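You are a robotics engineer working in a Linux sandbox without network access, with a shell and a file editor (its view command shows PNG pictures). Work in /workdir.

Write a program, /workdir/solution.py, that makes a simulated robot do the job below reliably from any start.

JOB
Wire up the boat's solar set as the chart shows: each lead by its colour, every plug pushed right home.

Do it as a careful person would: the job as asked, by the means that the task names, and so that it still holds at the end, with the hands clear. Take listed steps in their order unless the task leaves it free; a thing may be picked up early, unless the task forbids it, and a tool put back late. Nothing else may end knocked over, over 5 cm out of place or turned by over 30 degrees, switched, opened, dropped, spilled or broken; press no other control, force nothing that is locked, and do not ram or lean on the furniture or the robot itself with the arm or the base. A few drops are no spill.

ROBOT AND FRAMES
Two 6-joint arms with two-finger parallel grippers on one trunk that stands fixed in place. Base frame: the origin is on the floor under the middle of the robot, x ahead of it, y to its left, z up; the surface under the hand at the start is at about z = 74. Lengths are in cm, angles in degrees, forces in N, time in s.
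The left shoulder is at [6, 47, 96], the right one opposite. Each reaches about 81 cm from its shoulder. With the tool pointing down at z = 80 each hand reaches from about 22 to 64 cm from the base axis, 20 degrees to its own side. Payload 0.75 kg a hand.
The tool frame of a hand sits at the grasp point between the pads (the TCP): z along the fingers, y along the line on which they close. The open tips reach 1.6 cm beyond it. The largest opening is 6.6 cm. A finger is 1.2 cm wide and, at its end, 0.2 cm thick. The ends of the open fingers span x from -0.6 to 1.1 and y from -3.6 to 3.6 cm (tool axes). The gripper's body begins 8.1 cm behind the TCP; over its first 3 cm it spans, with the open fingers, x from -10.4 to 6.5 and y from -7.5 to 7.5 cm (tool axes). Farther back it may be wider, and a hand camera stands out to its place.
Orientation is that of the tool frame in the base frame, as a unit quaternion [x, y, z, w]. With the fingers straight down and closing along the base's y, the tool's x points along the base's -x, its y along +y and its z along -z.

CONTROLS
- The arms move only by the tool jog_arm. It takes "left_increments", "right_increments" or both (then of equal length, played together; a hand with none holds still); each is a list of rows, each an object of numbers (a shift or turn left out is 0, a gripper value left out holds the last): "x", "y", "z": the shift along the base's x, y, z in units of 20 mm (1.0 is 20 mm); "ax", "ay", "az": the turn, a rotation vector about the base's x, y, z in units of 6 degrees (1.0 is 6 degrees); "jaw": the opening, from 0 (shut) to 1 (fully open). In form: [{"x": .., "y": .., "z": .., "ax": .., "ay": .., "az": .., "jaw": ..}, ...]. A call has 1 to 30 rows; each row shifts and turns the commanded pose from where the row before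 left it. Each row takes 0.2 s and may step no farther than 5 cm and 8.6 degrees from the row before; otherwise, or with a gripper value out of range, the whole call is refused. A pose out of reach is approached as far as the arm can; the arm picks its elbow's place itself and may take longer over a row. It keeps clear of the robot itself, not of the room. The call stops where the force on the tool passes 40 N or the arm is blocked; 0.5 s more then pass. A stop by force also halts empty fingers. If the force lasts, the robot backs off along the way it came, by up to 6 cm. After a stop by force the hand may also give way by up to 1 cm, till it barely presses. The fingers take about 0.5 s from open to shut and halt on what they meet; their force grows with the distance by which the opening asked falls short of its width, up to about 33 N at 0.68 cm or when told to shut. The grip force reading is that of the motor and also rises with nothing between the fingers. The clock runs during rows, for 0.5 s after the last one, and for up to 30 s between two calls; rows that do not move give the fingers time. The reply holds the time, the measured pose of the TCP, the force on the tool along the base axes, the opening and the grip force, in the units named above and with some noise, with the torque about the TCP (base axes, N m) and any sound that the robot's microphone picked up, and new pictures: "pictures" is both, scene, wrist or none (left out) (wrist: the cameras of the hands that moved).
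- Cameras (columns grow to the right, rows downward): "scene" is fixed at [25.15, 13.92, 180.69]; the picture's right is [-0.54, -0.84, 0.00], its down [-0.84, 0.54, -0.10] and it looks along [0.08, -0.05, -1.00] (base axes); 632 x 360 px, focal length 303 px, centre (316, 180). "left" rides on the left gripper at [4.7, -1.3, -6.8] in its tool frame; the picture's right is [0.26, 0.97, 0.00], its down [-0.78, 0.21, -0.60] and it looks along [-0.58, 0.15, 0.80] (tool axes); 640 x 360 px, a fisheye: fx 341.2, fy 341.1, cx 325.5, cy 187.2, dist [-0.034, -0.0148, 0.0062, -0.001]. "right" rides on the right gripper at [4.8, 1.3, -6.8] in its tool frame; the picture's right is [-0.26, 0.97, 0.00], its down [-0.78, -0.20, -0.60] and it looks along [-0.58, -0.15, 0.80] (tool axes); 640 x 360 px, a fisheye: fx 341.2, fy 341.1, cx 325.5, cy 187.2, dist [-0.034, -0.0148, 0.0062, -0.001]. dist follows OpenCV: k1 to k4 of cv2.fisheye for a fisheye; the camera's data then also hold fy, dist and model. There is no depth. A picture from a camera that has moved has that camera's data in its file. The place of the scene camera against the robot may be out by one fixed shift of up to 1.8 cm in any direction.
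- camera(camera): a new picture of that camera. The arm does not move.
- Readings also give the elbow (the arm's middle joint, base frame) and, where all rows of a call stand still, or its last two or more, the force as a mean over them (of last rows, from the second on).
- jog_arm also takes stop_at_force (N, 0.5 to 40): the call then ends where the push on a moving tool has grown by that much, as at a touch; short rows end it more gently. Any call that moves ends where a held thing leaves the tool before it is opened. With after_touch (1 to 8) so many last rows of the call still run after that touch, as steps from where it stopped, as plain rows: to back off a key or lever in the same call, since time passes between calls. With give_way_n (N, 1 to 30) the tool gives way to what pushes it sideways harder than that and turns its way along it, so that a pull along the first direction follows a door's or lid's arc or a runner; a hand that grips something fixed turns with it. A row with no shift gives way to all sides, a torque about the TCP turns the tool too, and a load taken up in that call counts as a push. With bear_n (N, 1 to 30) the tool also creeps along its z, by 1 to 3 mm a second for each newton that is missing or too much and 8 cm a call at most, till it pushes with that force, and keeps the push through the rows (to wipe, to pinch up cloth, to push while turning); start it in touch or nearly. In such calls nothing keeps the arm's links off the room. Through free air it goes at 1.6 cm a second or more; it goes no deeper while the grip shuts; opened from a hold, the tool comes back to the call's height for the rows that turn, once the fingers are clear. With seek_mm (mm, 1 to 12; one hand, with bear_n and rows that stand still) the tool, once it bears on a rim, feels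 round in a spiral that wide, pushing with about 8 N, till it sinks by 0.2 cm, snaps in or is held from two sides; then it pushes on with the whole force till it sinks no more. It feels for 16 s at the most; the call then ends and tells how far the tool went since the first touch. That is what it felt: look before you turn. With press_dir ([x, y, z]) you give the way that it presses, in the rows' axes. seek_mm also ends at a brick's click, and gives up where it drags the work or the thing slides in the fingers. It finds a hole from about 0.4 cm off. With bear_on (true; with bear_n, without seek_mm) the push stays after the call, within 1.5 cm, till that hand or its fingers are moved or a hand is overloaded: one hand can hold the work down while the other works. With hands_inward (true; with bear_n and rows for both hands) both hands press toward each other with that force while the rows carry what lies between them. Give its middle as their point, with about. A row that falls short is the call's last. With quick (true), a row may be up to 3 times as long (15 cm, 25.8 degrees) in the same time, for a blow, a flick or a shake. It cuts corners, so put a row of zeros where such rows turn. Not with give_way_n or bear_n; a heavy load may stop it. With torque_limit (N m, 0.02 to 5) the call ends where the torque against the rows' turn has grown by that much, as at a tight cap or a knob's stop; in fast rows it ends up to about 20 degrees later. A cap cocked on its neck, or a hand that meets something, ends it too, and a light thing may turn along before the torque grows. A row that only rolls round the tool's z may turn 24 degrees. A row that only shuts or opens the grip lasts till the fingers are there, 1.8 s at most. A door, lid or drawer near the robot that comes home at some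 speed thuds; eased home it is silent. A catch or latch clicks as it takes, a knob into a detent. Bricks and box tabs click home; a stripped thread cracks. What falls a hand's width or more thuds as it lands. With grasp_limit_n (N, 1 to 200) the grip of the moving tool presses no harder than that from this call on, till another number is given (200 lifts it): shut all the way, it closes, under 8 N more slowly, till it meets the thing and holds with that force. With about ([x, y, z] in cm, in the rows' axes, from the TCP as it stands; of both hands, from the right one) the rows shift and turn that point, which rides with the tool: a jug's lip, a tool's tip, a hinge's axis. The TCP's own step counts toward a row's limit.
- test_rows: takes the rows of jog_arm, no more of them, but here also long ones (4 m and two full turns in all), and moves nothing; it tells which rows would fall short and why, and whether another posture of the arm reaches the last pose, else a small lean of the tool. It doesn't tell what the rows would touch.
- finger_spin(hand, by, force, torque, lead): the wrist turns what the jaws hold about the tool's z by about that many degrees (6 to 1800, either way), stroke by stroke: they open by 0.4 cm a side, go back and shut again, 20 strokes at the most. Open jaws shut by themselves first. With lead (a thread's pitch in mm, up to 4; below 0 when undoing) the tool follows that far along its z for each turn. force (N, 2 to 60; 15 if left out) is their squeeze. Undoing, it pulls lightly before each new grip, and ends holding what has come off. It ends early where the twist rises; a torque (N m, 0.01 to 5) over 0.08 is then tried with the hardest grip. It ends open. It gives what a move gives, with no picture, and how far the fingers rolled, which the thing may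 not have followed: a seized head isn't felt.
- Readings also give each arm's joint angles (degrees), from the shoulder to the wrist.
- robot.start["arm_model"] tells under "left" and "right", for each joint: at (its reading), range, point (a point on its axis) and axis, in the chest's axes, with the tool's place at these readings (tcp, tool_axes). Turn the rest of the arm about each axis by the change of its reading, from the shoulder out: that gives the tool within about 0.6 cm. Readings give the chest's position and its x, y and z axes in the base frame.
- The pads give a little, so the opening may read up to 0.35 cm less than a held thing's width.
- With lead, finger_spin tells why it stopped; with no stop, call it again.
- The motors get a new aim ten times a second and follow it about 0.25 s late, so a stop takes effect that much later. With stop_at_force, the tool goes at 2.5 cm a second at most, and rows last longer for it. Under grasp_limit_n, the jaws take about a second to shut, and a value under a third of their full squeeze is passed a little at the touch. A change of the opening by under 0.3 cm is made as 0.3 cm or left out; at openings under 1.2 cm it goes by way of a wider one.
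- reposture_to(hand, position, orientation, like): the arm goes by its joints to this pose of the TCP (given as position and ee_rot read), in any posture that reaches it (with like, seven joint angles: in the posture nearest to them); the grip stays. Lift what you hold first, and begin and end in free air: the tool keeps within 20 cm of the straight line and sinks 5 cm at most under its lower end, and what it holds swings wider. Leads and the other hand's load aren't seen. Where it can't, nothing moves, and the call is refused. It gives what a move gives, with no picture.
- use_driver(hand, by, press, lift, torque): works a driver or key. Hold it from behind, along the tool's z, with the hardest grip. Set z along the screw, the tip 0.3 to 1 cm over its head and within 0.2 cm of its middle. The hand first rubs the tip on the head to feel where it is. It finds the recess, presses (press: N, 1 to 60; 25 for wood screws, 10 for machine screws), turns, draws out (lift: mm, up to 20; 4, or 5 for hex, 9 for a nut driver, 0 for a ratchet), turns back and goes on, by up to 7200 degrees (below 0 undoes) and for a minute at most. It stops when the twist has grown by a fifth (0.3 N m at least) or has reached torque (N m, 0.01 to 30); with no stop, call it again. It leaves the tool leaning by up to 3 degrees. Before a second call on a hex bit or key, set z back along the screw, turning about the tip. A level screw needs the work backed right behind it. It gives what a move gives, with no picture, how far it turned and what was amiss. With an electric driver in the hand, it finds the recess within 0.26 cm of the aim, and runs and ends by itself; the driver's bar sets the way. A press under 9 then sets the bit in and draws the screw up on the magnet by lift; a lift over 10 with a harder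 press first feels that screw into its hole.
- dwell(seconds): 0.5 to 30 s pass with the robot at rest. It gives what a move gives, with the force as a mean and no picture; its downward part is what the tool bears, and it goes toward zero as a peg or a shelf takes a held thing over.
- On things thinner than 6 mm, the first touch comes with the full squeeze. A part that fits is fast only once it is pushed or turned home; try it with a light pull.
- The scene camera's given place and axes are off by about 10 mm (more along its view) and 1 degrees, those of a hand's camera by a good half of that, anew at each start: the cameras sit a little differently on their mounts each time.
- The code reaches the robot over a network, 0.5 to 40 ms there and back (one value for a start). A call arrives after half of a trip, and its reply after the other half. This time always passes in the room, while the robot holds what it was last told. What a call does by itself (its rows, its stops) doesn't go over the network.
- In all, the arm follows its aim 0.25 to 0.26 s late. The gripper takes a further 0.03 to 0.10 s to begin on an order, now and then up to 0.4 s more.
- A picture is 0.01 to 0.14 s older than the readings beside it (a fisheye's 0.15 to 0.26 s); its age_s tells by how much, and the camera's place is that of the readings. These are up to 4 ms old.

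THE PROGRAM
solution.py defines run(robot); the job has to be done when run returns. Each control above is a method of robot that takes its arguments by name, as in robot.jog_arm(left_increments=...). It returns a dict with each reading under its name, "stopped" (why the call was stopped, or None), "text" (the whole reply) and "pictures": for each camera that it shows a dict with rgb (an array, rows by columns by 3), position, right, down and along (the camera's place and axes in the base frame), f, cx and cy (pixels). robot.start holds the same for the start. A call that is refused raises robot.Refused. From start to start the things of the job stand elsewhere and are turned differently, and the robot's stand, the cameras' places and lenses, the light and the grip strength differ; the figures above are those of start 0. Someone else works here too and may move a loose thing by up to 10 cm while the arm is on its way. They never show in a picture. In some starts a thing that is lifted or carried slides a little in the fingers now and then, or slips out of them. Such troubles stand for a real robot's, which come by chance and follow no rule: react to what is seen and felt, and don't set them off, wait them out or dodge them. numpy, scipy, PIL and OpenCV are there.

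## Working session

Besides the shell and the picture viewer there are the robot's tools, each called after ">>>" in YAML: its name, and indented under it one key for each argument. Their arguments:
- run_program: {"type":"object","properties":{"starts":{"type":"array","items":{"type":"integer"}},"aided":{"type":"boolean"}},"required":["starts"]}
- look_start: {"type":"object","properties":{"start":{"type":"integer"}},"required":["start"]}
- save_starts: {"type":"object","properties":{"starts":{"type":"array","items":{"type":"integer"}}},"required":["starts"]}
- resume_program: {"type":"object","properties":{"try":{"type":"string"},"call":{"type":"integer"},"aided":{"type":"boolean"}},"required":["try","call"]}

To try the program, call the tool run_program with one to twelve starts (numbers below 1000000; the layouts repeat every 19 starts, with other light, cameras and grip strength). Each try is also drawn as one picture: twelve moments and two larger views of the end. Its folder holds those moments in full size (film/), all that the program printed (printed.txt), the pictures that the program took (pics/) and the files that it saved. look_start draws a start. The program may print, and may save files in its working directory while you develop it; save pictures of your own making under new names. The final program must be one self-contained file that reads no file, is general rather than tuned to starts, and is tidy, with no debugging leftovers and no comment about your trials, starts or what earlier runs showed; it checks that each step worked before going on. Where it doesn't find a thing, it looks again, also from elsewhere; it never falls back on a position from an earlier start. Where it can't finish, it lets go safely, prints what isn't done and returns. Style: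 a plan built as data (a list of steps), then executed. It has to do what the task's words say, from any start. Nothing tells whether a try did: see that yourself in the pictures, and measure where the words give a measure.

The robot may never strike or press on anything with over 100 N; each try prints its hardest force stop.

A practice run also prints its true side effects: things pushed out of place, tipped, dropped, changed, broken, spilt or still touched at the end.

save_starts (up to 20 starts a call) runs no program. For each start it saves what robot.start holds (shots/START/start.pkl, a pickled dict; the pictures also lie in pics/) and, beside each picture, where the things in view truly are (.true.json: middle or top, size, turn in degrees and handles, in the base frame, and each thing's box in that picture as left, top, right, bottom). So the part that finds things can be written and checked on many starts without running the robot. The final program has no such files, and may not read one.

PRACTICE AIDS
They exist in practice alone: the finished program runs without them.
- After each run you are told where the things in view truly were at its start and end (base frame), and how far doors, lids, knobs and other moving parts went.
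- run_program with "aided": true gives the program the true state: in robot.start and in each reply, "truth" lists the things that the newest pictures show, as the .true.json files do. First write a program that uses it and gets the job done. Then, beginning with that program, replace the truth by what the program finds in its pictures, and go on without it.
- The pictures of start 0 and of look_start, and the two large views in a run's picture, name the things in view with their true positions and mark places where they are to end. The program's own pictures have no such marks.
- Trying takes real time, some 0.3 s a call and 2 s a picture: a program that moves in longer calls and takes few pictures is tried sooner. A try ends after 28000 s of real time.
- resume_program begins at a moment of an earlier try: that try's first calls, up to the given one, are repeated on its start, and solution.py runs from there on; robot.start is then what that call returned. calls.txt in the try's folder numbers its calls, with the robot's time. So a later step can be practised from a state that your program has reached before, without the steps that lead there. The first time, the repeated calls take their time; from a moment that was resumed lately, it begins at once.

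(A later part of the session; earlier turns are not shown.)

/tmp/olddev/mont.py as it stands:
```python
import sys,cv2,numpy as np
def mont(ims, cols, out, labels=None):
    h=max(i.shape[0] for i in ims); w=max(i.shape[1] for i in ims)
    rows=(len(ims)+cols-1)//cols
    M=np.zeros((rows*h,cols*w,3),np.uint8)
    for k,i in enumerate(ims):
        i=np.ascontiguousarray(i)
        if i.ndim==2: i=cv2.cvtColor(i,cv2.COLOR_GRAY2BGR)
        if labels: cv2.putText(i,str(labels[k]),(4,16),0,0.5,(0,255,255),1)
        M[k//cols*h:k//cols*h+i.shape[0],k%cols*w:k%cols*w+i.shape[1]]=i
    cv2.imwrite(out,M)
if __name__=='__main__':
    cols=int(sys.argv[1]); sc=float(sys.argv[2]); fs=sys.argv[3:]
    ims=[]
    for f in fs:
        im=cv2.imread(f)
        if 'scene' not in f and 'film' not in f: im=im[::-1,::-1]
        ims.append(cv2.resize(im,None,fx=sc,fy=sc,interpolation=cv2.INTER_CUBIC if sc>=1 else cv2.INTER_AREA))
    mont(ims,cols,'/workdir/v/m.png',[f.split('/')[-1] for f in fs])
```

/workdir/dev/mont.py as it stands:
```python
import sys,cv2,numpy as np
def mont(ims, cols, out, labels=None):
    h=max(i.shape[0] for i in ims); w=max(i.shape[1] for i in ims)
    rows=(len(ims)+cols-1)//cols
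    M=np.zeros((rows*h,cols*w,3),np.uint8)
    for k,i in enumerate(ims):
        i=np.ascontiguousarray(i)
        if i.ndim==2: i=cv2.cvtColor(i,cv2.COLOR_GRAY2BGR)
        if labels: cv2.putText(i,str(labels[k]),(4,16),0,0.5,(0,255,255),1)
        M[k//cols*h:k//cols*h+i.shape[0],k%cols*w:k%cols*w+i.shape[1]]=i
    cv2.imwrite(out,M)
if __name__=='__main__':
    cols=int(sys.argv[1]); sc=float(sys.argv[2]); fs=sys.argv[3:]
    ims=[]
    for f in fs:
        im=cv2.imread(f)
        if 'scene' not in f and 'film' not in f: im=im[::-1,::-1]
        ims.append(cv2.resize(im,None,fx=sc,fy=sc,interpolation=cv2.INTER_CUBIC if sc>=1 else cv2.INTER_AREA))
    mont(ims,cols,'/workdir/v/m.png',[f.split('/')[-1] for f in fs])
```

View /workdir/v/m.png

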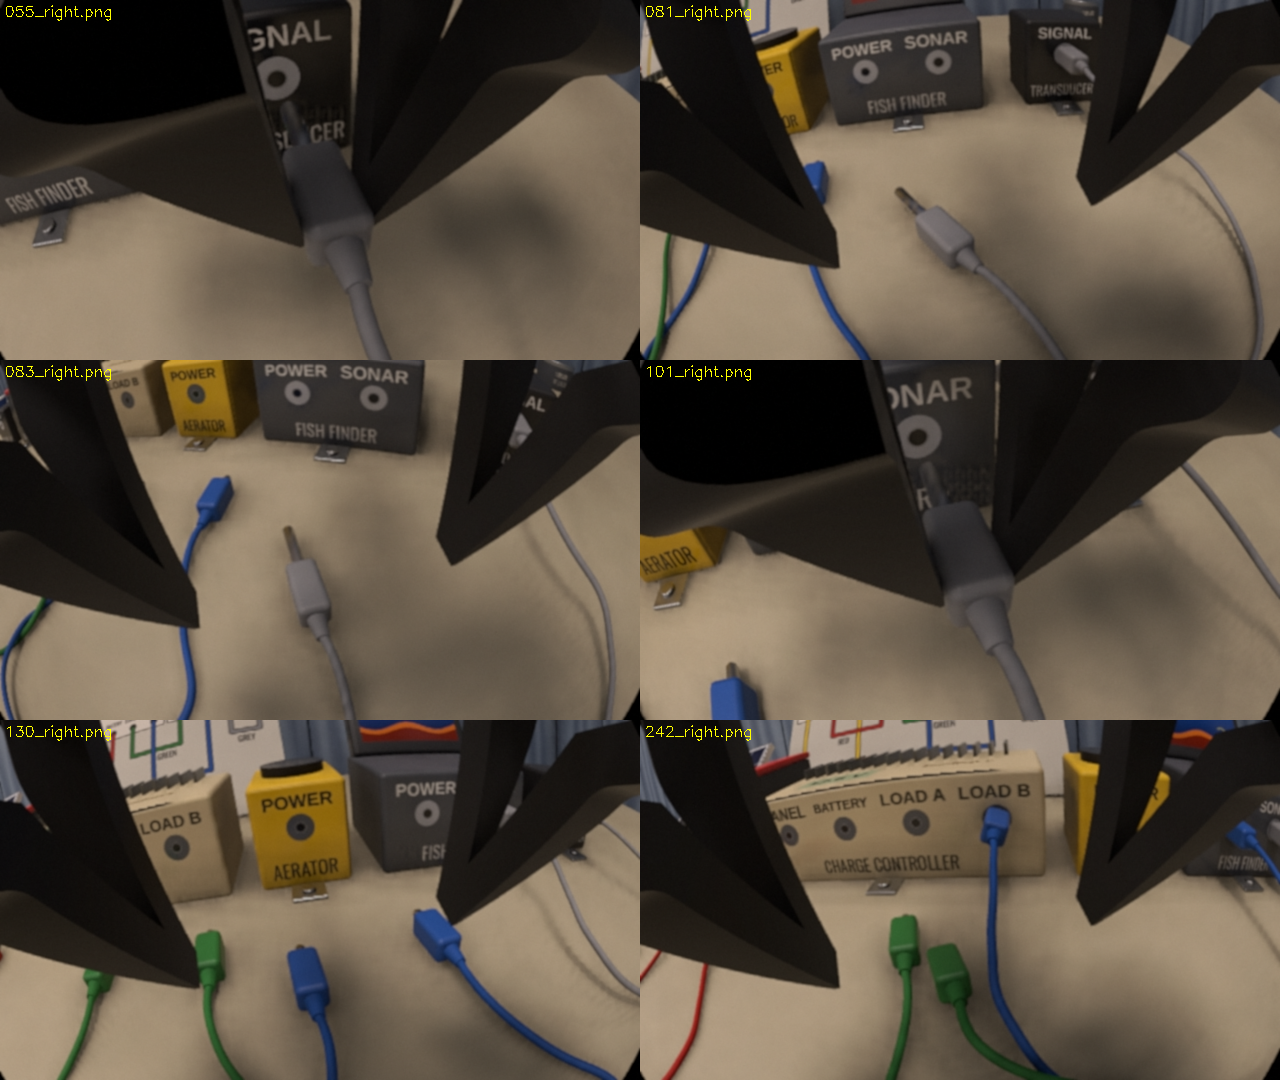

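>>> run_program:
  starts: [3011,3012,3013,3014,3015,3016,3017,3018,3019]

```text
start 3011: the program ran to its end; ended at 566 s after 497 calls; force stops 0; side effects: none; picture: runs/030_start3011/film.png
truly, at the start (base frame, cm): yellow lead middle [35.9, 44.3, 74.3]; yellow plug middle [47.9, 44.0, 74.7], turned -109.0 degrees; yellow plug middle [45.6, 37.2, 74.7], turned -109.0 degrees; red lead middle [34.9, 21.5, 74.3]; red plug middle [46.9, 22.4, 74.7], turned -103.0 degrees; red plug middle [45.2, 15.4, 74.7], turned -103.0 degrees; green lead middle [38.4, 3.5, 74.3]; green plug middle [50.2, 5.7, 74.7], turned -97.0 degrees; green plug middle [49.3, -1.4, 74.7], turned -97.0 degrees; blue lead middle [30.4, -7.0, 74.3]; blue plug middle [42.4, -6.2, 74.7], turned -103.0 degrees; blue plug middle [40.7, -13.2, 74.7], turned -103.0 degrees; grey lead middle [34.4, -22.4, 74.3]; grey plug middle [46.7, -26.5, 74.7], turned -125.0 degrees; grey plug middle [42.6, -32.4, 74.7], turned -125.0 degrees
truly, at the end (base frame, cm): yellow lead middle [42.9, 29.5, 76.2]; yellow plug middle [53.5, 40.5, 78.5], turned -90.0 degrees; yellow plug middle [53.5, 18.5, 78.5], turned -90.0 degrees; red lead middle [42.5, 20.9, 76.0]; red plug middle [53.5, 29.2, 78.5], turned -90.0 degrees; red plug middle [53.5, 13.0, 78.5], turned -90.0 degrees; green lead middle [42.4, -0.1, 76.1]; green plug middle [53.5, 7.4, 78.5], turned -89.0 degrees; green plug middle [53.5, -6.8, 78.5], turned -90.0 degrees; blue lead middle [42.5, -6.7, 76.2]; blue plug middle [53.5, 1.9, 78.5], turned -90.0 degrees; blue plug middle [53.5, -15.8, 78.5], turned -90.0 degrees; grey lead middle [42.3, -26.2, 76.1]; grey plug middle [54.5, -21.4, 78.5], turned -90.0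 degrees; grey plug middle [54.5, -31.5, 78.5], turned -90.0 degrees

start 3012: the program ran to its end; ended at 589 s after 512 calls; force stops 0; side effects: none; picture: runs/030_start3012/film.png
truly, at the start (base frame, cm): yellow lead middle [28.5, 34.8, 74.3]; yellow plug middle [39.5, 39.6, 74.7], turned -84.0 degrees; yellow plug middle [40.3, 32.5, 74.7], turned -84.0 degrees; red lead middle [29.1, 19.4, 74.3]; red plug middle [40.7, 22.6, 74.7], turned -92.0 degrees; red plug middle [40.4, 15.4, 74.7], turned -92.0 degrees; green lead middle [32.5, 1.9, 74.3]; green plug middle [40.7, 10.7, 74.7], turned -61.0 degrees; green plug middle [44.2, 4.4, 74.7], turned -61.0 degrees; blue lead middle [33.9, -18.0, 74.3]; blue plug middle [44.8, -12.8, 74.7], turned -82.0 degrees; blue plug middle [45.8, -19.9, 74.7], turned -82.0 degrees; grey lead middle [34.3, -39.2, 74.3]; grey plug middle [44.4, -30.9, 74.7], turned -67.0 degrees; grey plug middle [47.2, -37.6, 74.7], turned -67.0 degrees
truly, at the end (base frame, cm): yellow lead middle [42.9, 24.4, 76.2]; yellow plug middle [53.5, 35.5, 78.5], turned -89.0 degrees; yellow plug middle [53.5, 13.5, 78.5], turned -90.0 degrees; red lead middle [42.4, 15.9, 76.0]; red plug middle [53.5, 24.2, 78.5], turned -90.0 degrees; red plug middle [53.5, 8.0, 78.5], turned -91.0 degrees; green lead middle [42.3, -5.1, 76.1]; green plug middle [53.5, 2.4, 78.5], turned -90.0 degrees; green plug middle [53.5, -11.8, 78.5], turned -90.0 degrees; blue lead middle [42.5, -11.8, 76.1]; blue plug middle [53.5, -3.1, 78.5], turned -90.0 degrees; blue plug middle [53.5, -20.8, 78.5], turned -90.0 degrees; grey lead middle [42.3, -31.2, 76.1]; grey plug middle [54.5, -26.4, 78.5], turned -90.0 degrees; grey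 plug middle [54.5, -36.5, 78.5], turned -90.0 degrees

start 3013: the program ran to its end; ended at 579 s after 520 calls; force stops 0; side effects: none; picture: runs/030_start3013/film.png
truly, at the start (base frame, cm): yellow lead middle [27.5, 24.8, 74.3]; yellow plug middle [35.9, 33.4, 74.7], turned -62.0 degrees; yellow plug middle [39.3, 27.1, 74.7], turned -62.0 degrees; red lead middle [38.1, 13.9, 74.3]; red plug middle [49.8, 11.3, 74.7], turned -120.0 degrees; red plug middle [46.2, 5.0, 74.7], turned -120.0 degrees; green lead middle [35.2, -7.5, 74.3]; green plug middle [45.3, -1.1, 74.7], turned -75.0 degrees; green plug middle [47.2, -8.0, 74.7], turned -75.0 degrees; blue lead middle [35.2, -17.2, 74.4]; blue plug middle [46.6, -13.3, 74.8], turned -85.0 degrees; blue plug middle [46.7, -20.4, 74.7], turned -90.0 degrees; grey lead middle [27.5, -37.4, 74.3]; grey plug middle [39.6, -32.6, 74.7], turned -84.0 degrees; grey plug middle [40.3, -39.7, 74.7], turned -84.0 degrees
truly, at the end (base frame, cm): yellow lead middle [42.9, 19.5, 76.2]; yellow plug middle [53.5, 30.5, 78.5], turned -89.0 degrees; yellow plug middle [53.5, 8.5, 78.5], turned -91.0 degrees; red lead middle [42.4, 10.9, 76.2]; red plug middle [53.5, 19.2, 78.5], turned -90.0 degrees; red plug middle [53.5, 3.0, 78.5], turned -90.0 degrees; green lead middle [42.4, -9.5, 76.2]; green plug middle [53.5, -2.6, 78.5], turned -90.0 degrees; green plug middle [53.5, -16.8, 78.5], turned -89.0 degrees; blue lead middle [42.5, -17.2, 76.0]; blue plug middle [53.5, -8.1, 78.5], turned -90.0 degrees; blue plug middle [53.5, -25.8, 78.5], turned -91.0 degrees; grey lead middle [42.3, -36.7, 76.1]; grey plug middle [54.5, -31.4, 78.5], turned -90.0 degrees; grey plug middle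 [54.5, -41.5, 78.5], turned -90.0 degrees

start 3014: the program ran to its end; ended at 583 s after 505 calls; force stops 0; side effects: none; picture: runs/030_start3014/film.png
truly, at the start (base frame, cm): yellow lead middle [32.5, 33.0, 74.3]; yellow plug middle [44.5, 33.6, 74.7], turned -105.0 degrees; yellow plug middle [42.6, 26.6, 74.7], turned -105.0 degrees; red lead middle [32.8, 1.2, 74.4]; red plug middle [44.2, 4.7, 74.7], turned -90.0 degrees; red plug middle [44.3, -2.5, 74.7], turned -90.0 degrees; green lead middle [36.2, -2.2, 74.3]; green plug middle [48.0, 0.7, 74.7], turned -94.0 degrees; green plug middle [47.2, -6.5, 74.7], turned -92.0 degrees; blue lead middle [35.2, -18.1, 74.3]; blue plug middle [47.0, -19.8, 74.7], turned -116.0 degrees; blue plug middle [43.9, -26.3, 74.7], turned -116.0 degrees; grey lead middle [32.6, -42.2, 74.3]; grey plug middle [42.5, -33.8, 74.7], turned -65.0 degrees; grey plug middle [45.5, -40.3, 74.7], turned -65.0 degrees
truly, at the end (base frame, cm): yellow lead middle [43.0, 19.5, 76.0]; yellow plug middle [53.5, 30.5, 78.5], turned -91.0 degrees; yellow plug middle [53.5, 8.5, 78.5], turned -90.0 degrees; red lead middle [42.4, 11.1, 76.2]; red plug middle [53.5, 19.2, 78.5], turned -90.0 degrees; red plug middle [53.5, 3.0, 78.5], turned -90.0 degrees; green lead middle [42.3, -9.4, 76.2]; green plug middle [53.5, -2.6, 78.5], turned -90.0 degrees; green plug middle [53.5, -16.8, 78.5], turned -90.0 degrees; blue lead middle [42.5, -16.8, 76.2]; blue plug middle [53.5, -8.1, 78.5], turned -90.0 degrees; blue plug middle [53.5, -25.8, 78.5], turned -91.0 degrees; grey lead middle [42.3, -36.2, 76.1]; grey plug middle [54.5, -31.4, 78.5], turned -90.0 degrees; grey plug middle [54.5, -41.5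, 78.5], turned -90.0 degrees

start 3015: the program ran to its end; ended at 587 s after 525 calls; force stops 0; side effects: none; picture: runs/030_start3015/film.png
truly, at the start (base frame, cm): yellow lead middle [25.1, 19.4, 74.4]; yellow plug middle [33.2, 28.4, 74.7], turned -61.0 degrees; yellow plug middle [36.7, 22.2, 74.8], turned -60.0 degrees; red lead middle [26.5, 13.7, 74.5]; red plug middle [38.0, 17.3, 74.7], turned -89.0 degrees; red plug middle [38.1, 10.2, 74.8], turned -90.0 degrees; green lead middle [30.0, 3.2, 74.3]; green plug middle [41.7, 0.3, 74.7], turned -121.0 degrees; green plug middle [38.0, -5.8, 74.7], turned -121.0 degrees; blue lead middle [30.5, -25.9, 74.4]; blue plug middle [41.8, -22.3, 74.7], turned -87.0 degrees; blue plug middle [42.1, -29.5, 74.7], turned -89.0 degrees; grey lead middle [29.7, -33.8, 74.4]; grey plug middle [43.3, -36.7, 74.7], turned -114.0 degrees; grey plug middle [38.6, -41.3, 74.7], turned -112.0 degrees
truly, at the end (base frame, cm): yellow lead middle [38.5, 19.0, 77.5]; yellow plug middle [48.5, 8.5, 78.5], turned -90.0 degrees; yellow plug middle [48.5, 30.5, 78.5], turned 136.0 degrees; red lead middle [38.7, 14.6, 76.3]; red plug middle [48.5, 19.2, 78.5], turned -90.0 degrees; red plug middle [48.5, 3.0, 78.5], turned -90.0 degrees; green lead middle [37.4, -9.9, 76.1]; green plug middle [48.5, -2.6, 78.5], turned -90.0 degrees; green plug middle [48.5, -16.8, 78.5], turned -90.0 degrees; blue lead middle [37.6, -17.9, 76.3]; blue plug middle [48.5, -8.1, 78.5], turned -90.0 degrees; blue plug middle [48.5, -25.8, 78.5], turned -91.0 degrees; grey lead middle [38.0, -33.6, 76.3]; grey plug middle [49.5, -31.4, 78.5], turned -90.0 degrees; grey plug middle [49.5, -41.5, 78.5], turned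 -90.0 degrees

start 3016: the program ran to its end; ended at 569 s after 509 calls; force stops 0; side effects: none; picture: runs/030_start3016/film.png
truly, at the start (base frame, cm): yellow lead middle [33.6, 31.9, 74.3]; yellow plug middle [45.3, 34.4, 74.7], turned -96.0 degrees; yellow plug middle [44.6, 27.2, 74.7], turned -96.0 degrees; red lead middle [34.9, 8.9, 74.3]; red plug middle [42.9, 17.8, 74.7], turned -59.0 degrees; red plug middle [46.6, 11.6, 74.7], turned -59.0 degrees; green lead middle [31.2, -6.5, 74.3]; green plug middle [42.7, -3.0, 74.7], turned -91.0 degrees; green plug middle [42.7, -10.2, 74.7], turned -91.0 degrees; blue lead middle [35.1, -23.0, 74.3]; blue plug middle [45.8, -17.7, 74.7], turned -81.0 degrees; blue plug middle [46.9, -24.8, 74.7], turned -81.0 degrees; grey lead middle [30.3, -31.0, 74.5]; grey plug middle [43.1, -33.4, 74.8], turned -115.0 degrees; grey plug middle [39.8, -39.8, 74.7], turned -117.0 degrees
truly, at the end (base frame, cm): yellow lead middle [42.9, 19.4, 76.2]; yellow plug middle [53.5, 30.5, 78.5], turned -90.0 degrees; yellow plug middle [53.5, 8.5, 78.5], turned -90.0 degrees; red lead middle [42.5, 11.1, 76.1]; red plug middle [53.5, 19.2, 78.5], turned -90.0 degrees; red plug middle [53.5, 3.0, 78.5], turned -91.0 degrees; green lead middle [42.4, -9.1, 76.1]; green plug middle [53.5, -2.6, 78.5], turned -90.0 degrees; green plug middle [53.5, -16.8, 78.5], turned -90.0 degrees; blue lead middle [42.5, -16.8, 76.1]; blue plug middle [53.5, -8.1, 78.5], turned -90.0 degrees; blue plug middle [53.5, -25.8, 78.5], turned -90.0 degrees; grey lead middle [42.3, -36.7, 76.1]; grey plug middle [54.5, -31.4, 78.5], turned -90.0 degrees; grey plug middle [54.5, -41.5, 78.5], turned -90.0 degrees

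start 3017: the program ran to its end; ended at 576 s after 503 calls; force stops 0; side effects: none; picture: runs/030_start3017/film.png
truly, at the start (base frame, cm): yellow lead middle [35.2, 38.0, 74.3]; yellow plug middle [45.2, 44.7, 74.7], turned -74.0 degrees; yellow plug middle [47.2, 37.7, 74.7], turned -74.0 degrees; red lead middle [34.0, 22.5, 74.3]; red plug middle [41.9, 31.5, 74.7], turned -59.0 degrees; red plug middle [45.7, 25.3, 74.7], turned -59.0 degrees; green lead middle [35.6, 4.4, 74.4]; green plug middle [48.1, 8.3, 74.7], turned -84.0 degrees; green plug middle [46.0, -0.7, 74.7], turned -98.0 degrees; blue lead middle [36.5, -7.2, 74.3]; blue plug middle [46.4, -2.8, 74.7], turned -89.0 degrees; blue plug middle [49.4, -10.4, 74.7], turned -91.0 degrees; grey lead middle [31.6, -34.2, 74.3]; grey plug middle [41.0, -25.2, 74.7], turned -62.0 degrees; grey plug middle [44.4, -31.6, 74.7], turned -62.0 degrees
truly, at the end (base frame, cm): yellow lead middle [42.9, 29.4, 76.2]; yellow plug middle [53.5, 40.5, 78.5], turned -90.0 degrees; yellow plug middle [53.5, 18.5, 78.5], turned -90.0 degrees; red lead middle [42.5, 20.9, 76.0]; red plug middle [53.5, 29.2, 78.5], turned -90.0 degrees; red plug middle [53.5, 13.0, 78.5], turned -90.0 degrees; green lead middle [42.4, 0.1, 76.1]; green plug middle [53.5, 7.4, 78.5], turned -89.0 degrees; green plug middle [53.5, -6.8, 78.5], turned -90.0 degrees; blue lead middle [42.6, -6.7, 76.1]; blue plug middle [53.5, 1.9, 78.5], turned -90.0 degrees; blue plug middle [53.5, -15.8, 78.5], turned -90.0 degrees; grey lead middle [42.3, -26.2, 76.1]; grey plug middle [54.5, -21.4, 78.5], turned -90.0 degrees; grey plug middle [54.5, -31.5, 78.5], turned -90.0 degrees

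start 3018: the program ran to its end; ended at 573 s after 506 calls; force stops 0; side effects: none; picture: runs/030_start3018/film.png
truly, at the start (base frame, cm): yellow lead middle [34.6, 42.4, 74.3]; yellow plug middle [46.5, 40.9, 74.7], turned -115.0 degrees; yellow plug middle [43.5, 34.4, 74.7], turned -115.0 degrees; red lead middle [33.4, 28.8, 74.3]; red plug middle [45.2, 26.4, 74.7], turned -118.0 degrees; red plug middle [41.7, 20.1, 74.7], turned -118.0 degrees; green lead middle [35.9, 8.5, 74.3]; green plug middle [47.7, 10.8, 74.7], turned -97.0 degrees; green plug middle [46.8, 3.6, 74.7], turned -97.0 degrees; blue lead middle [27.7, -6.6, 74.3]; blue plug middle [39.7, -6.9, 74.7], turned -109.0 degrees; blue plug middle [37.4, -13.7, 74.7], turned -109.0 degrees; grey lead middle [34.5, -19.8, 74.3]; grey plug middle [47.1, -16.4, 74.7], turned -91.0 degrees; grey plug middle [47.0, -23.6, 74.7], turned -91.0 degrees
truly, at the end (base frame, cm): yellow lead middle [43.0, 24.4, 76.2]; yellow plug middle [53.5, 35.5, 78.5], turned -90.0 degrees; yellow plug middle [53.5, 13.5, 78.5], turned -90.0 degrees; red lead middle [42.4, 15.9, 76.0]; red plug middle [53.5, 24.2, 78.5], turned -90.0 degrees; red plug middle [53.5, 8.0, 78.4], turned -90.0 degrees; green lead middle [42.4, -5.0, 76.1]; green plug middle [53.5, 2.4, 78.5], turned -90.0 degrees; green plug middle [53.5, -11.8, 78.5], turned -90.0 degrees; blue lead middle [42.5, -12.0, 76.1]; blue plug middle [53.5, -3.1, 78.5], turned -90.0 degrees; blue plug middle [53.5, -20.8, 78.5], turned -90.0 degrees; grey lead middle [42.3, -31.6, 76.1]; grey plug middle [54.5, -26.4, 78.5], turned -91.0 degrees; grey plug middle [54.5, -36.5, 78.5], turned -90.0 degrees

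start 3019: the program ran to its end; ended at 574 s after 509 calls; force stops 0; side effects: none; picture: runs/030_start3019/film.png
truly, at the start (base frame, cm): yellow lead middle [32.0, 38.7, 74.4]; yellow plug middle [43.1, 43.1, 74.7], turned -86.0 degrees; yellow plug middle [43.8, 35.9, 74.8], turned -87.0 degrees; red lead middle [31.4, 30.0, 74.4]; red plug middle [43.3, 30.5, 74.7], turned -103.0 degrees; red plug middle [41.6, 23.5, 74.7], turned -103.0 degrees; green lead middle [38.8, -0.1, 74.3]; green plug middle [49.1, 6.2, 74.7], turned -76.0 degrees; green plug middle [50.8, -0.8, 74.7], turned -76.0 degrees; blue lead middle [31.6, -5.0, 74.4]; blue plug middle [43.6, -6.0, 74.7], turned -112.0 degrees; blue plug middle [40.8, -12.7, 74.7], turned -113.0 degrees; grey lead middle [33.9, -22.2, 74.3]; grey plug middle [46.9, -22.3, 74.7], turned -107.0 degrees; grey plug middle [44.9, -29.2, 74.7], turned -107.0 degrees
truly, at the end (base frame, cm): yellow lead middle [43.0, 29.4, 76.0]; yellow plug middle [53.5, 40.5, 78.5], turned -90.0 degrees; yellow plug middle [53.5, 18.5, 78.5], turned -90.0 degrees; red lead middle [42.4, 21.2, 76.1]; red plug middle [53.5, 29.2, 78.5], turned -90.0 degrees; red plug middle [53.5, 13.0, 78.5], turned -90.0 degrees; green lead middle [42.4, -0.4, 76.0]; green plug middle [53.5, 7.4, 78.5], turned -90.0 degrees; green plug middle [53.5, -6.8, 78.5], turned -90.0 degrees; blue lead middle [42.5, -6.8, 76.1]; blue plug middle [53.5, 1.9, 78.5], turned -90.0 degrees; blue plug middle [53.4, -15.8, 78.4], turned -91.0 degrees; grey lead middle [42.3, -26.7, 76.1]; grey plug middle [54.5, -21.4, 78.5], turned -90.0 degrees
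```

View /workdir/runs/030_start3015/film.png

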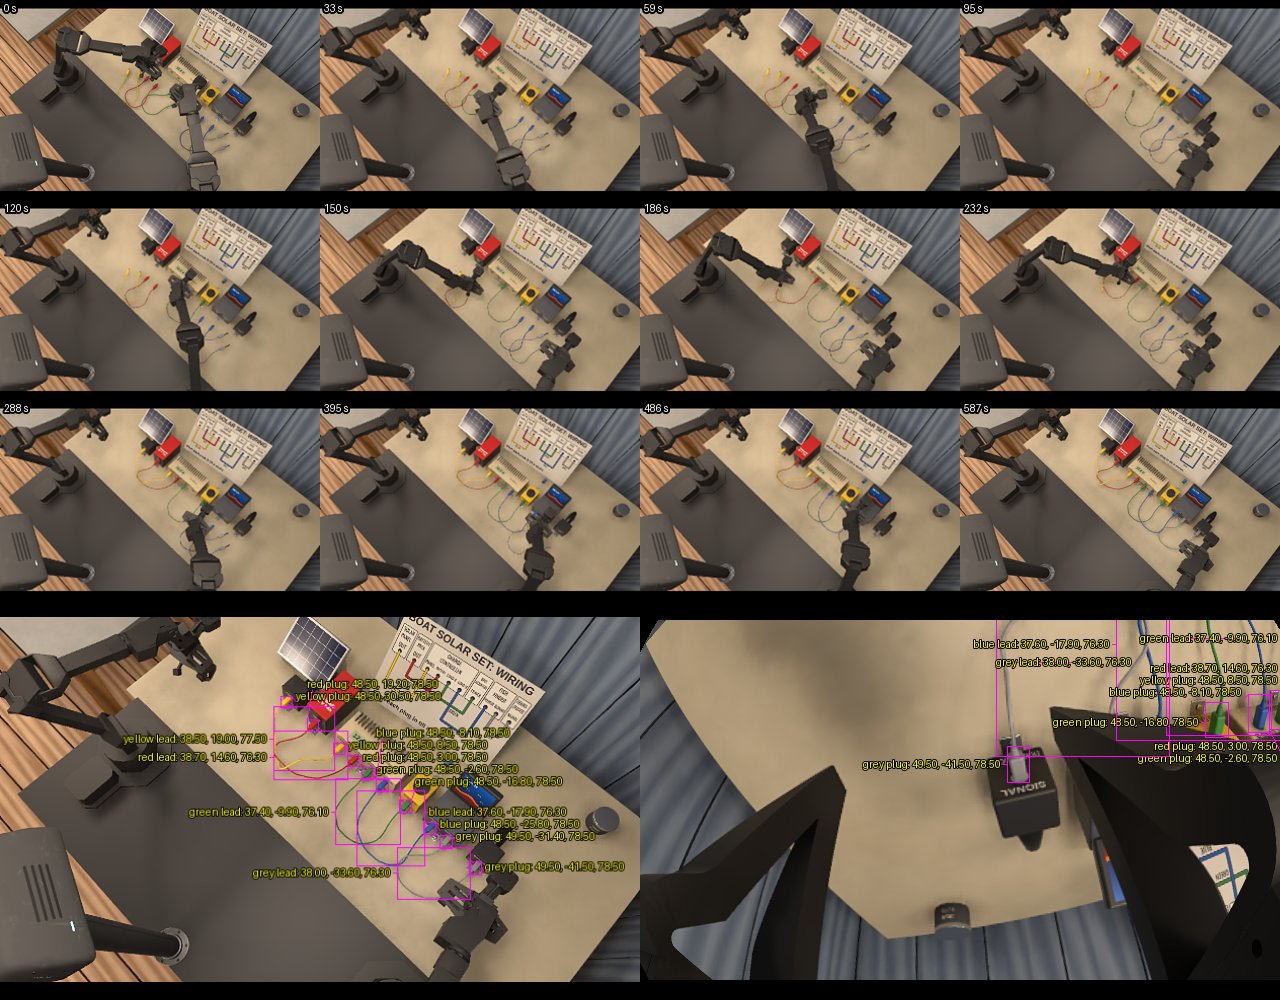

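```bash
cd /workdir; for s in 3011 3012 3013 3014 3015 3016 3017 3018 3019; do echo "== $s"; cat runs/030_start$s/printed.txt; done; ls runs/030_start3015/pics | grep png | tr '\n' ' '; tail -3 runs/030_start3019/calls.txt; tail -3 runs/029_start3002/calls.txt; tail -3 runs/030_start3015/calls.txt
```

```text
== 3011
== 3012
== 3013
== 3014
== 3015
== 3016
== 3017
== 3018
== 3019
000_left.png 000_right.png 000_scene.png 005_left.png 007_left.png 009_left.png 013_left.png 016_left.png 021_right.png 023_right.png 026_right.png 029_right.png 033_right.png 037_right.png 043_right.png 055_right.png 057_right.png 081_left.png 086_right.png 092_right.png 103_right.png 105_right.png 128_left.png 134_left.png 145_left.png 169_left.png 174_left.png 185_left.png 206_left.png 209_left.png 214_left.png 225_left.png 246_left.png 251_left.png 262_left.png 264_left.png 286_right.png 291_right.png 302_right.png 304_right.png 325_right.png 330_right.png 341_right.png 343_right.png 363_right.png 366_right.png 371_right.png 382_right.png 384_right.png 386_right.png 416_right.png 421_right.png 431_right.png 433_right.png 507 570.6 s jog_arm
508 572.9 s jog_arm
509 573.9 s jog_arm
529 588.3 s jog_arm
530 590.4 s jog_arm
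531 591.3 s jog_arm
523 584.4 s jog_arm
524 586.5 s jog_arm
525 587.5 s jog_arm
```

```bash
cd /workdir; P=runs/030_start3015/pics; python3 dev/mont.py 2 1.0 $P/169_left.png $P/174_left.png $P/185_left.png $P/206_left.png $P/209_left.png $P/246_left.png; ls runs/030_start3015/film; python3 - <<'E'
import cv2,glob
f=sorted(glob.glob('/workdir/runs/030_start3015/film/*'))[-1]
im=cv2.imread(f); print(im.shape)
h,w=im.shape[:2]
c=im[int(h*0.12):int(h*0.5), int(w*0.38):int(w*0.66)]
cv2.imwrite('/workdir/v/z.png',cv2.resize(c,None,fx=6,fy=6,interpolation=cv2.INTER_CUBIC))
E
```

```text
00_0s.png
01_33s.png
02_59s.png
03_95s.png
04_120s.png
05_150s.png
06_186s.png
07_232s.png
08_288s.png
09_395s.png
10_486s.png
11_587s.png
(400, 640, 3)
```

View /workdir/v/m.png

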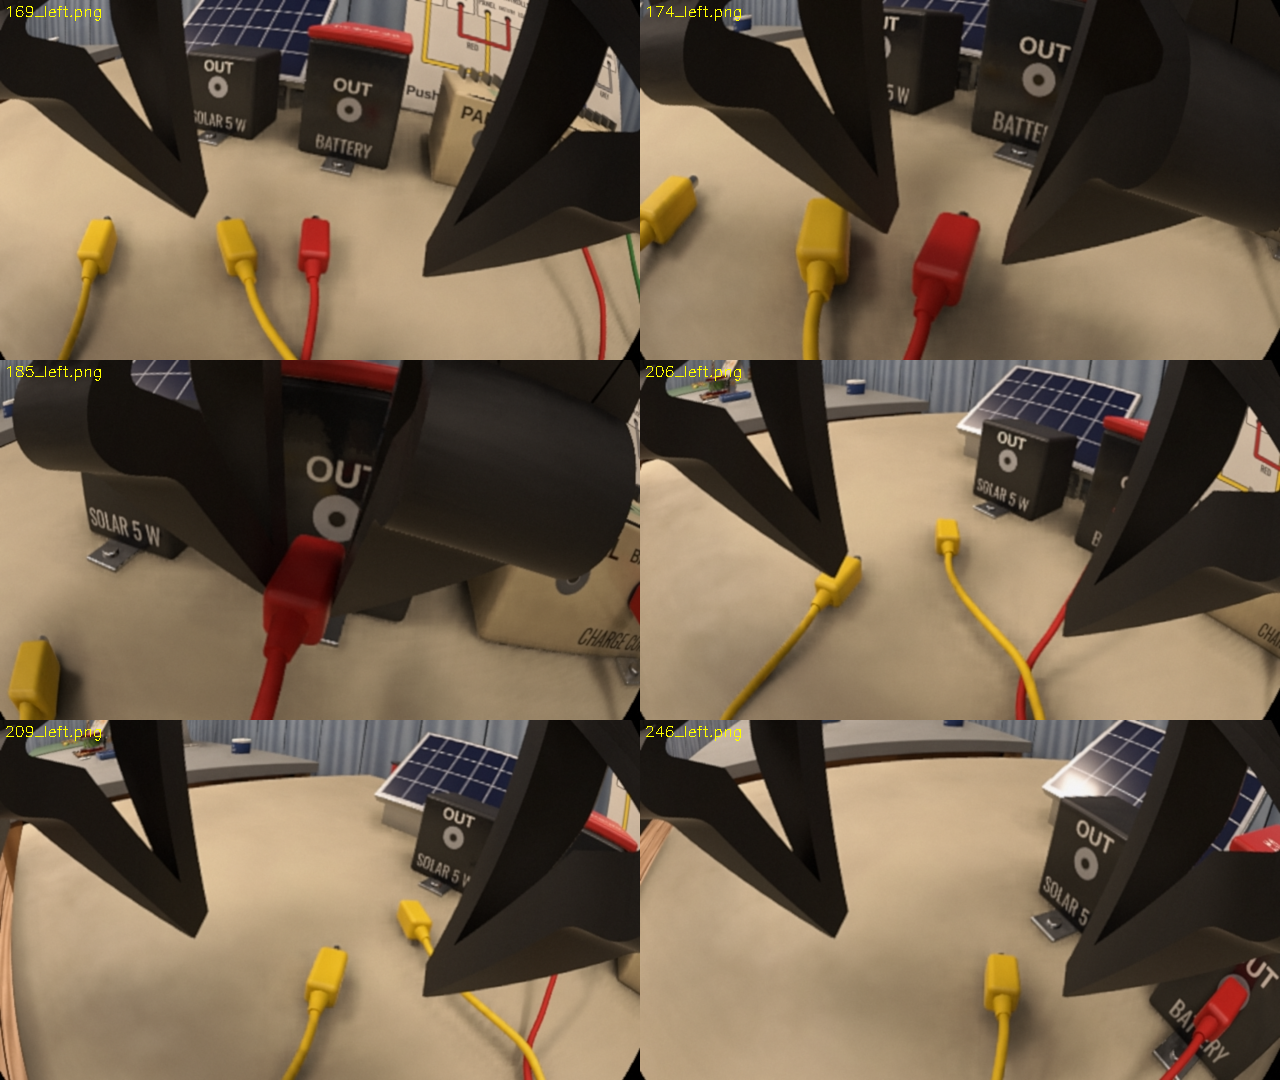

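View /workdir/v/z.png

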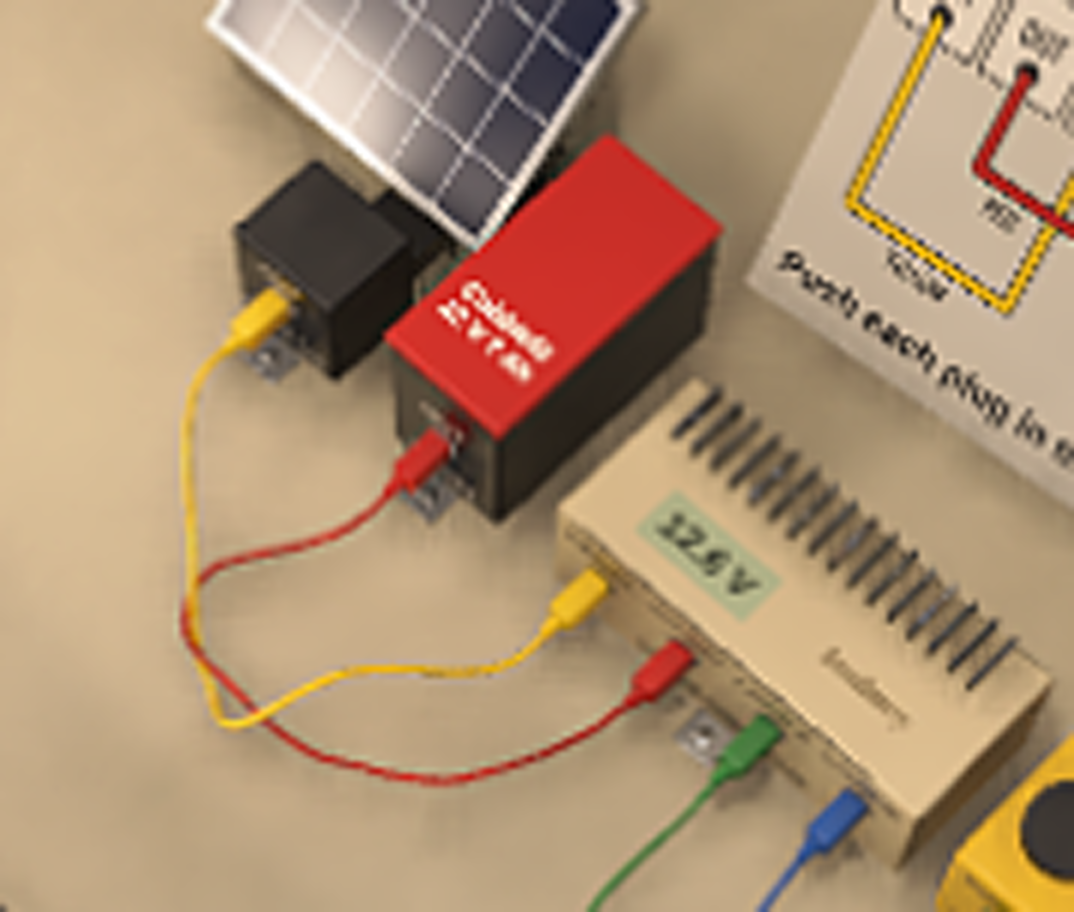

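```bash
cd /workdir; cp solution.py dev/old/solution_030.py; md5sum dev/old/solution_030.py; cat > solution.py <<'E'
def run(robot):
    robot.jog_arm(right_increments=[{"x": -0.5, "y": 1.0, "z": 0.1}] * 8 + [{}] * 3, pictures="both")
E
```

```text
1fd760a0b6b64ab3b8071938e7d07c7e  dev/old/solution_030.py
```

>>> resume_program:
  try: "030_start3019"
  call: 509

```text
start 3019: the program ran to its end; ended at 577 s after 1 calls; force stops 0; side effects: none; picture: runs/031_start3019/film.png
truly, at the start (base frame, cm): yellow lead middle [32.0, 38.7, 74.4]; yellow plug middle [43.1, 43.1, 74.7], turned -86.0 degrees; yellow plug middle [43.8, 35.9, 74.8], turned -87.0 degrees; red lead middle [31.4, 30.0, 74.4]; red plug middle [43.3, 30.5, 74.7], turned -103.0 degrees; red plug middle [41.6, 23.5, 74.7], turned -103.0 degrees; green lead middle [38.8, -0.1, 74.3]; green plug middle [49.1, 6.2, 74.7], turned -76.0 degrees; green plug middle [50.8, -0.8, 74.7], turned -76.0 degrees; blue lead middle [31.6, -5.0, 74.4]; blue plug middle [43.6, -6.0, 74.7], turned -112.0 degrees; blue plug middle [40.8, -12.7, 74.7], turned -113.0 degrees; grey lead middle [33.9, -22.2, 74.3]; grey plug middle [46.9, -22.3, 74.7], turned -107.0 degrees; grey plug middle [44.9, -29.2, 74.7], turned -107.0 degrees
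truly, at the end (base frame, cm): yellow lead middle [43.0, 29.4, 76.0]; yellow plug middle [53.5, 40.5, 78.5], turned -90.0 degrees; yellow plug middle [53.5, 18.5, 78.5], turned -90.0 degrees; red lead middle [42.4, 21.2, 76.1]; red plug middle [53.5, 29.2, 78.5], turned -90.0 degrees; red plug middle [53.5, 13.0, 78.5], turned -90.0 degrees; green lead middle [42.4, -0.4, 76.0]; green plug middle [53.5, 7.4, 78.5], turned -90.0 degrees; green plug middle [53.5, -6.8, 78.5], turned -90.0 degrees; blue lead middle [42.5, -6.8, 76.1]; blue plug middle [53.5, 1.9, 78.5], turned -90.0 degrees; blue plug middle [53.4, -15.8, 78.4], turned -91.0 degrees; grey lead middle [42.3, -26.7, 76.1]; grey plug middle [54.5, -21.4, 78.5], turned -90.0 degrees; grey plug middle [54.5, -31.5, 78.5], turned -90.0 degrees
```

>>> resume_program:
  try: "029_start3002"
  call: 531

```text
start 3002: the program ran to its end; ended at 594 s after 1 calls; force stops 0; side effects: none; picture: runs/032_start3002/film.png
truly, at the start (base frame, cm): yellow lead middle [26.1, 40.9, 74.3]; yellow plug middle [38.1, 40.8, 74.7], turned -108.0 degrees; yellow plug middle [35.9, 34.0, 74.7], turned -108.0 degrees; red lead middle [31.8, 22.5, 74.3]; red plug middle [42.2, 28.5, 74.7], turned -77.0 degrees; red plug middle [43.8, 21.5, 74.7], turned -77.0 degrees; green lead middle [30.8, 1.1, 74.4]; green plug middle [42.0, 6.2, 74.7], turned -82.0 degrees; green plug middle [42.3, -1.0, 74.7], turned -82.0 degrees; blue lead middle [29.3, -10.9, 74.5]; blue plug middle [39.8, -6.0, 74.7], turned -84.0 degrees; blue plug middle [41.4, -12.9, 74.7], turned -83.0 degrees; grey lead middle [24.9, -25.9, 74.3]; grey plug middle [36.6, -20.4, 74.7], turned -81.0 degrees; grey plug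 middle [37.8, -27.5, 74.7], turned -81.0 degrees
truly, at the end (base frame, cm): yellow lead middle [37.9, 29.3, 76.2]; yellow plug middle [48.5, 40.4, 78.5], turned -88.0 degrees; yellow plug middle [48.5, 18.5, 78.5], turned -89.0 degrees; red lead middle [37.5, 20.9, 76.0]; red plug middle [48.5, 29.2, 78.5], turned -90.0 degrees; red plug middle [48.5, 13.0, 78.5], turned -90.0 degrees; green lead middle [37.8, -1.4, 76.0]; green plug middle [48.5, 7.4, 78.5], turned -90.0 degrees; green plug middle [48.4, -6.8, 78.6], turned -90.0 degrees; blue lead middle [37.5, -6.8, 76.2]; blue plug middle [48.5, 1.9, 78.5], turned -90.0 degrees; blue plug middle [48.5, -15.8, 78.5], turned -90.0 degrees; grey lead middle [37.3, -26.7, 76.1]; grey plug middle [49.5, -21.4, 78.5], turned -90.0 degrees; grey plug middle [49.5, -31.5, 78.5], turned -90.0 degrees
```

```bash
cd /workdir; cp dev/old/solution_030.py solution.py; md5sum solution.py
```

```text
1fd760a0b6b64ab3b8071938e7d07c7e  solution.py
```

```bash
cd /workdir; ls runs/032_start3002 runs/032_start3002/pics; f=$(ls shots/0/pics/*.true.json 2>/dev/null | head -1); echo $f; head -c 900 $f; echo; cat runs/032_start3002/calls.txt | tail -3
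```

```text
runs/032_start3002:
calls.txt
film
film.png
pics
printed.txt
solution.py

runs/032_start3002/pics:
581_right.json
581_right.png
581_scene.json
581_scene.png
shots/0/pics/000_left.true.json
{"time_s": 0.0, "things": [{"name": "yellow lead", "centre": [26.1, 40.9, 74.3], "corners": [[35.9, 41.5, 74.7], [22.9, 47.0, 74.2], [19.8, 37.7, 74.2], [33.8, 34.7, 74.7]], "top_z": 74.7, "box": [355, -132, 516, 20]}, {"name": "yellow plug", "centre": [38.1, 40.8, 74.7], "size": [1.5, 1.5, 5.0], "yaw": -108.0, "tilt": 90, "foot_top_z": [74.0, 75.5], "box": [394, -1, 427, 40]}, {"name": "yellow plug", "centre": [35.9, 34.0, 74.7], "size": [1.5, 1.5, 5.0], "yaw": -108.0, "tilt": 90, "foot_top_z": [74.0, 75.5], "box": [341, -32, 370, 6]}, {"name": "red lead", "centre": [31.8, 22.5, 74.3], "corners": [[41.6, 21.0, 74.7], [39.9, 28.0, 74.7], [26.8, 27.2, 74.2], [26.4, 17.8, 74.2]], "top_z": 74.7, "box": [185, -117, 318, 22]}, {"name": "red plug", "centre": [42.2, 28.5, 74.7], "size": [1.5, 1.5, 5.0], "yaw": -77.0, "tilt": 90, "foot_top_z": [74.0, 75.5], "box": [286, 9, 304, 50]}, {"name": "r
530 590.4 s jog_arm
531 591.3 s jog_arm
532 594.1 s jog_arm
```

```bash
cd /workdir; cat > solution.py <<'E'
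import numpy as np
from scipy.spatial.transform import Rotation as R
def go(robot, r, p, heading, pitch):
    goal = R.from_euler('z', heading, degrees=True) * R.from_euler('y', 180 - pitch, degrees=True)
    d = np.array(p) - r["right_position"]
    w = np.degrees((goal * R.from_quat(r["right_ee_rot"]).inv()).as_rotvec())
    n = int(max(np.linalg.norm(d) / 2.5, np.linalg.norm(w) / 6)) + 1
    row = dict(zip("x y z ax ay az".split(), map(float, np.r_[d / 2, w / 6] / n)))
    return robot.jog_arm(right_increments=[row] * n + [{}] * 3, pictures="wrist")
def run(robot):
    r = robot.start
    r = go(robot, r, [44, -14, 93], 40, 10)
    r = go(robot, r, [47, -10, 88], 80, 0)
    r = go(robot, r, [47.5, -10, 86], 85, 0)
    r = go(robot, r, [47.5, -17, 86], 85, 0)
    r = go(robot, r, [47.5, -3, 86], 85, 0)
E
```

```text
(no output)
```

>>> resume_program:
  try: "029_start3002"
  call: 531
  aided: true

```text
start 3002: the program ran to its end; ended at 603 s after 5 calls; force stops 0; side effects: none; picture: runs/033_start3002/film.png
truly, at the start (base frame, cm): yellow lead middle [26.1, 40.9, 74.3]; yellow plug middle [38.1, 40.8, 74.7], turned -108.0 degrees; yellow plug middle [35.9, 34.0, 74.7], turned -108.0 degrees; red lead middle [31.8, 22.5, 74.3]; red plug middle [42.2, 28.5, 74.7], turned -77.0 degrees; red plug middle [43.8, 21.5, 74.7], turned -77.0 degrees; green lead middle [30.8, 1.1, 74.4]; green plug middle [42.0, 6.2, 74.7], turned -82.0 degrees; green plug middle [42.3, -1.0, 74.7], turned -82.0 degrees; blue lead middle [29.3, -10.9, 74.5]; blue plug middle [39.8, -6.0, 74.7], turned -84.0 degrees; blue plug middle [41.4, -12.9, 74.7], turned -83.0 degrees; grey lead middle [24.9, -25.9, 74.3]; grey plug middle [36.6, -20.4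, 74.7], turned -81.0 degrees; grey plug middle [37.8, -27.5, 74.7], turned -81.0 degrees
truly, at the end (base frame, cm): yellow lead middle [37.9, 29.3, 76.2]; yellow plug middle [48.5, 40.4, 78.5], turned -88.0 degrees; yellow plug middle [48.5, 18.5, 78.5], turned -89.0 degrees; red lead middle [37.5, 20.9, 76.0]; red plug middle [48.5, 29.2, 78.5], turned -90.0 degrees; red plug middle [48.5, 13.0, 78.5], turned -90.0 degrees; green lead middle [37.8, -1.4, 76.0]; green plug middle [48.5, 7.4, 78.5], turned -90.0 degrees; green plug middle [48.4, -6.8, 78.6], turned -90.0 degrees; blue lead middle [37.5, -6.8, 76.2]; blue plug middle [48.5, 1.9, 78.5], turned -90.0 degrees; blue plug middle [48.5, -15.8, 78.5], turned -90.0 degrees; grey lead middle [37.3, -26.7, 76.1]; grey plug middle [49.5, -21.4, 78.5], turned -90.0 degrees; grey plug middle [49.5, -31.5, 78.5], turned -90.0 degrees; wiring chart middle [80.1, 15.0, 87.3], turned -86.0 degrees
```

```bash
cd /workdir; cp dev/old/solution_030.py solution.py; md5sum solution.py; ls runs/033_start3002/pics
```

```text
1fd760a0b6b64ab3b8071938e7d07c7e  solution.py
582_right.json
582_right.png
583_right.json
583_right.png
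584_right.json
584_right.png
585_right.json
585_right.png
586_right.json
586_right.png
```

```bash
cd /workdir; P=runs/033_start3002/pics; python3 dev/mont.py 2 1.0 $P/583_right.png $P/584_right.png $P/585_right.png $P/586_right.png
```

```text
(no output)
```

View /workdir/v/m.png

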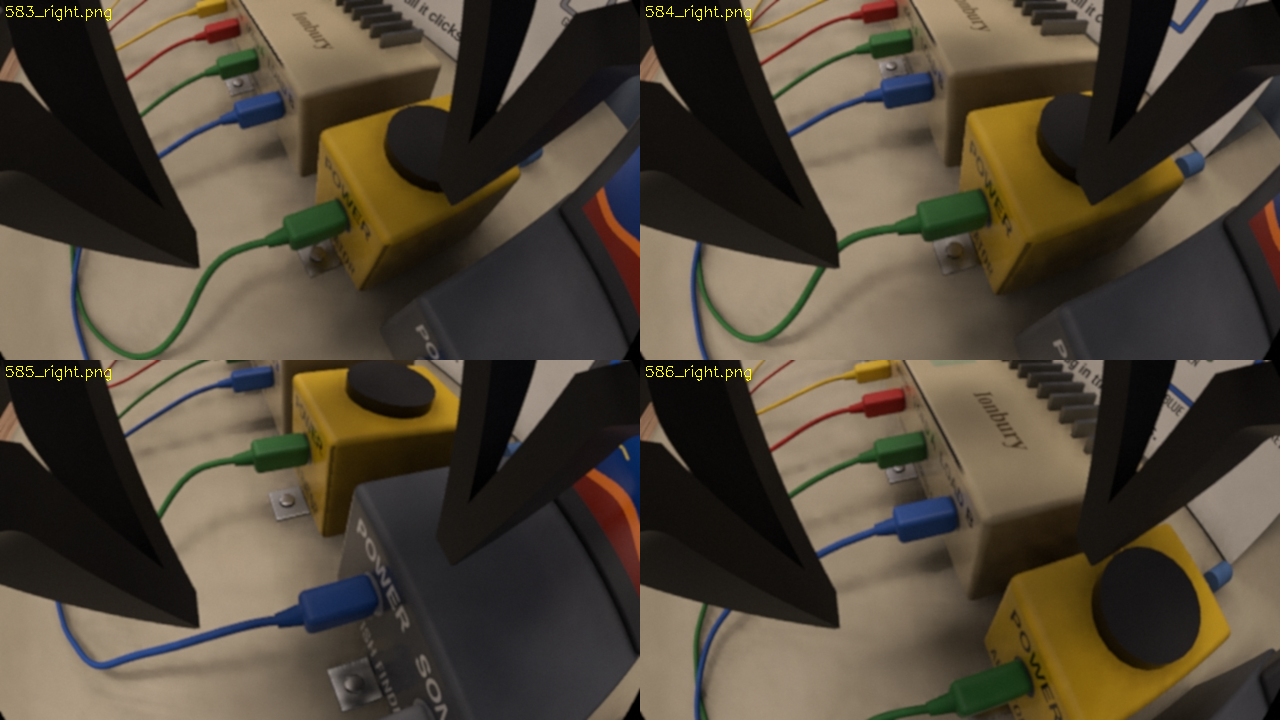

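```bash
cd /workdir; python3 - <<'E'
import cv2,numpy as np
P='/workdir/runs/033_start3002/pics/'
def crop(f,x,y):
    im=cv2.imread(P+f)[::-1,::-1]
    return cv2.resize(im[y-40:y+40,x-60:x+60],None,fx=5,fy=5,interpolation=cv2.INTER_CUBIC)
cv2.imwrite('/workdir/v/z.png',np.vstack([np.hstack([crop('584_right.png',325,212),crop('585_right.png',290,92)]),np.hstack([crop('585_right.png',350,240),crop('586_right.png',295,158)])]))
E
```

```text
(no output)
```

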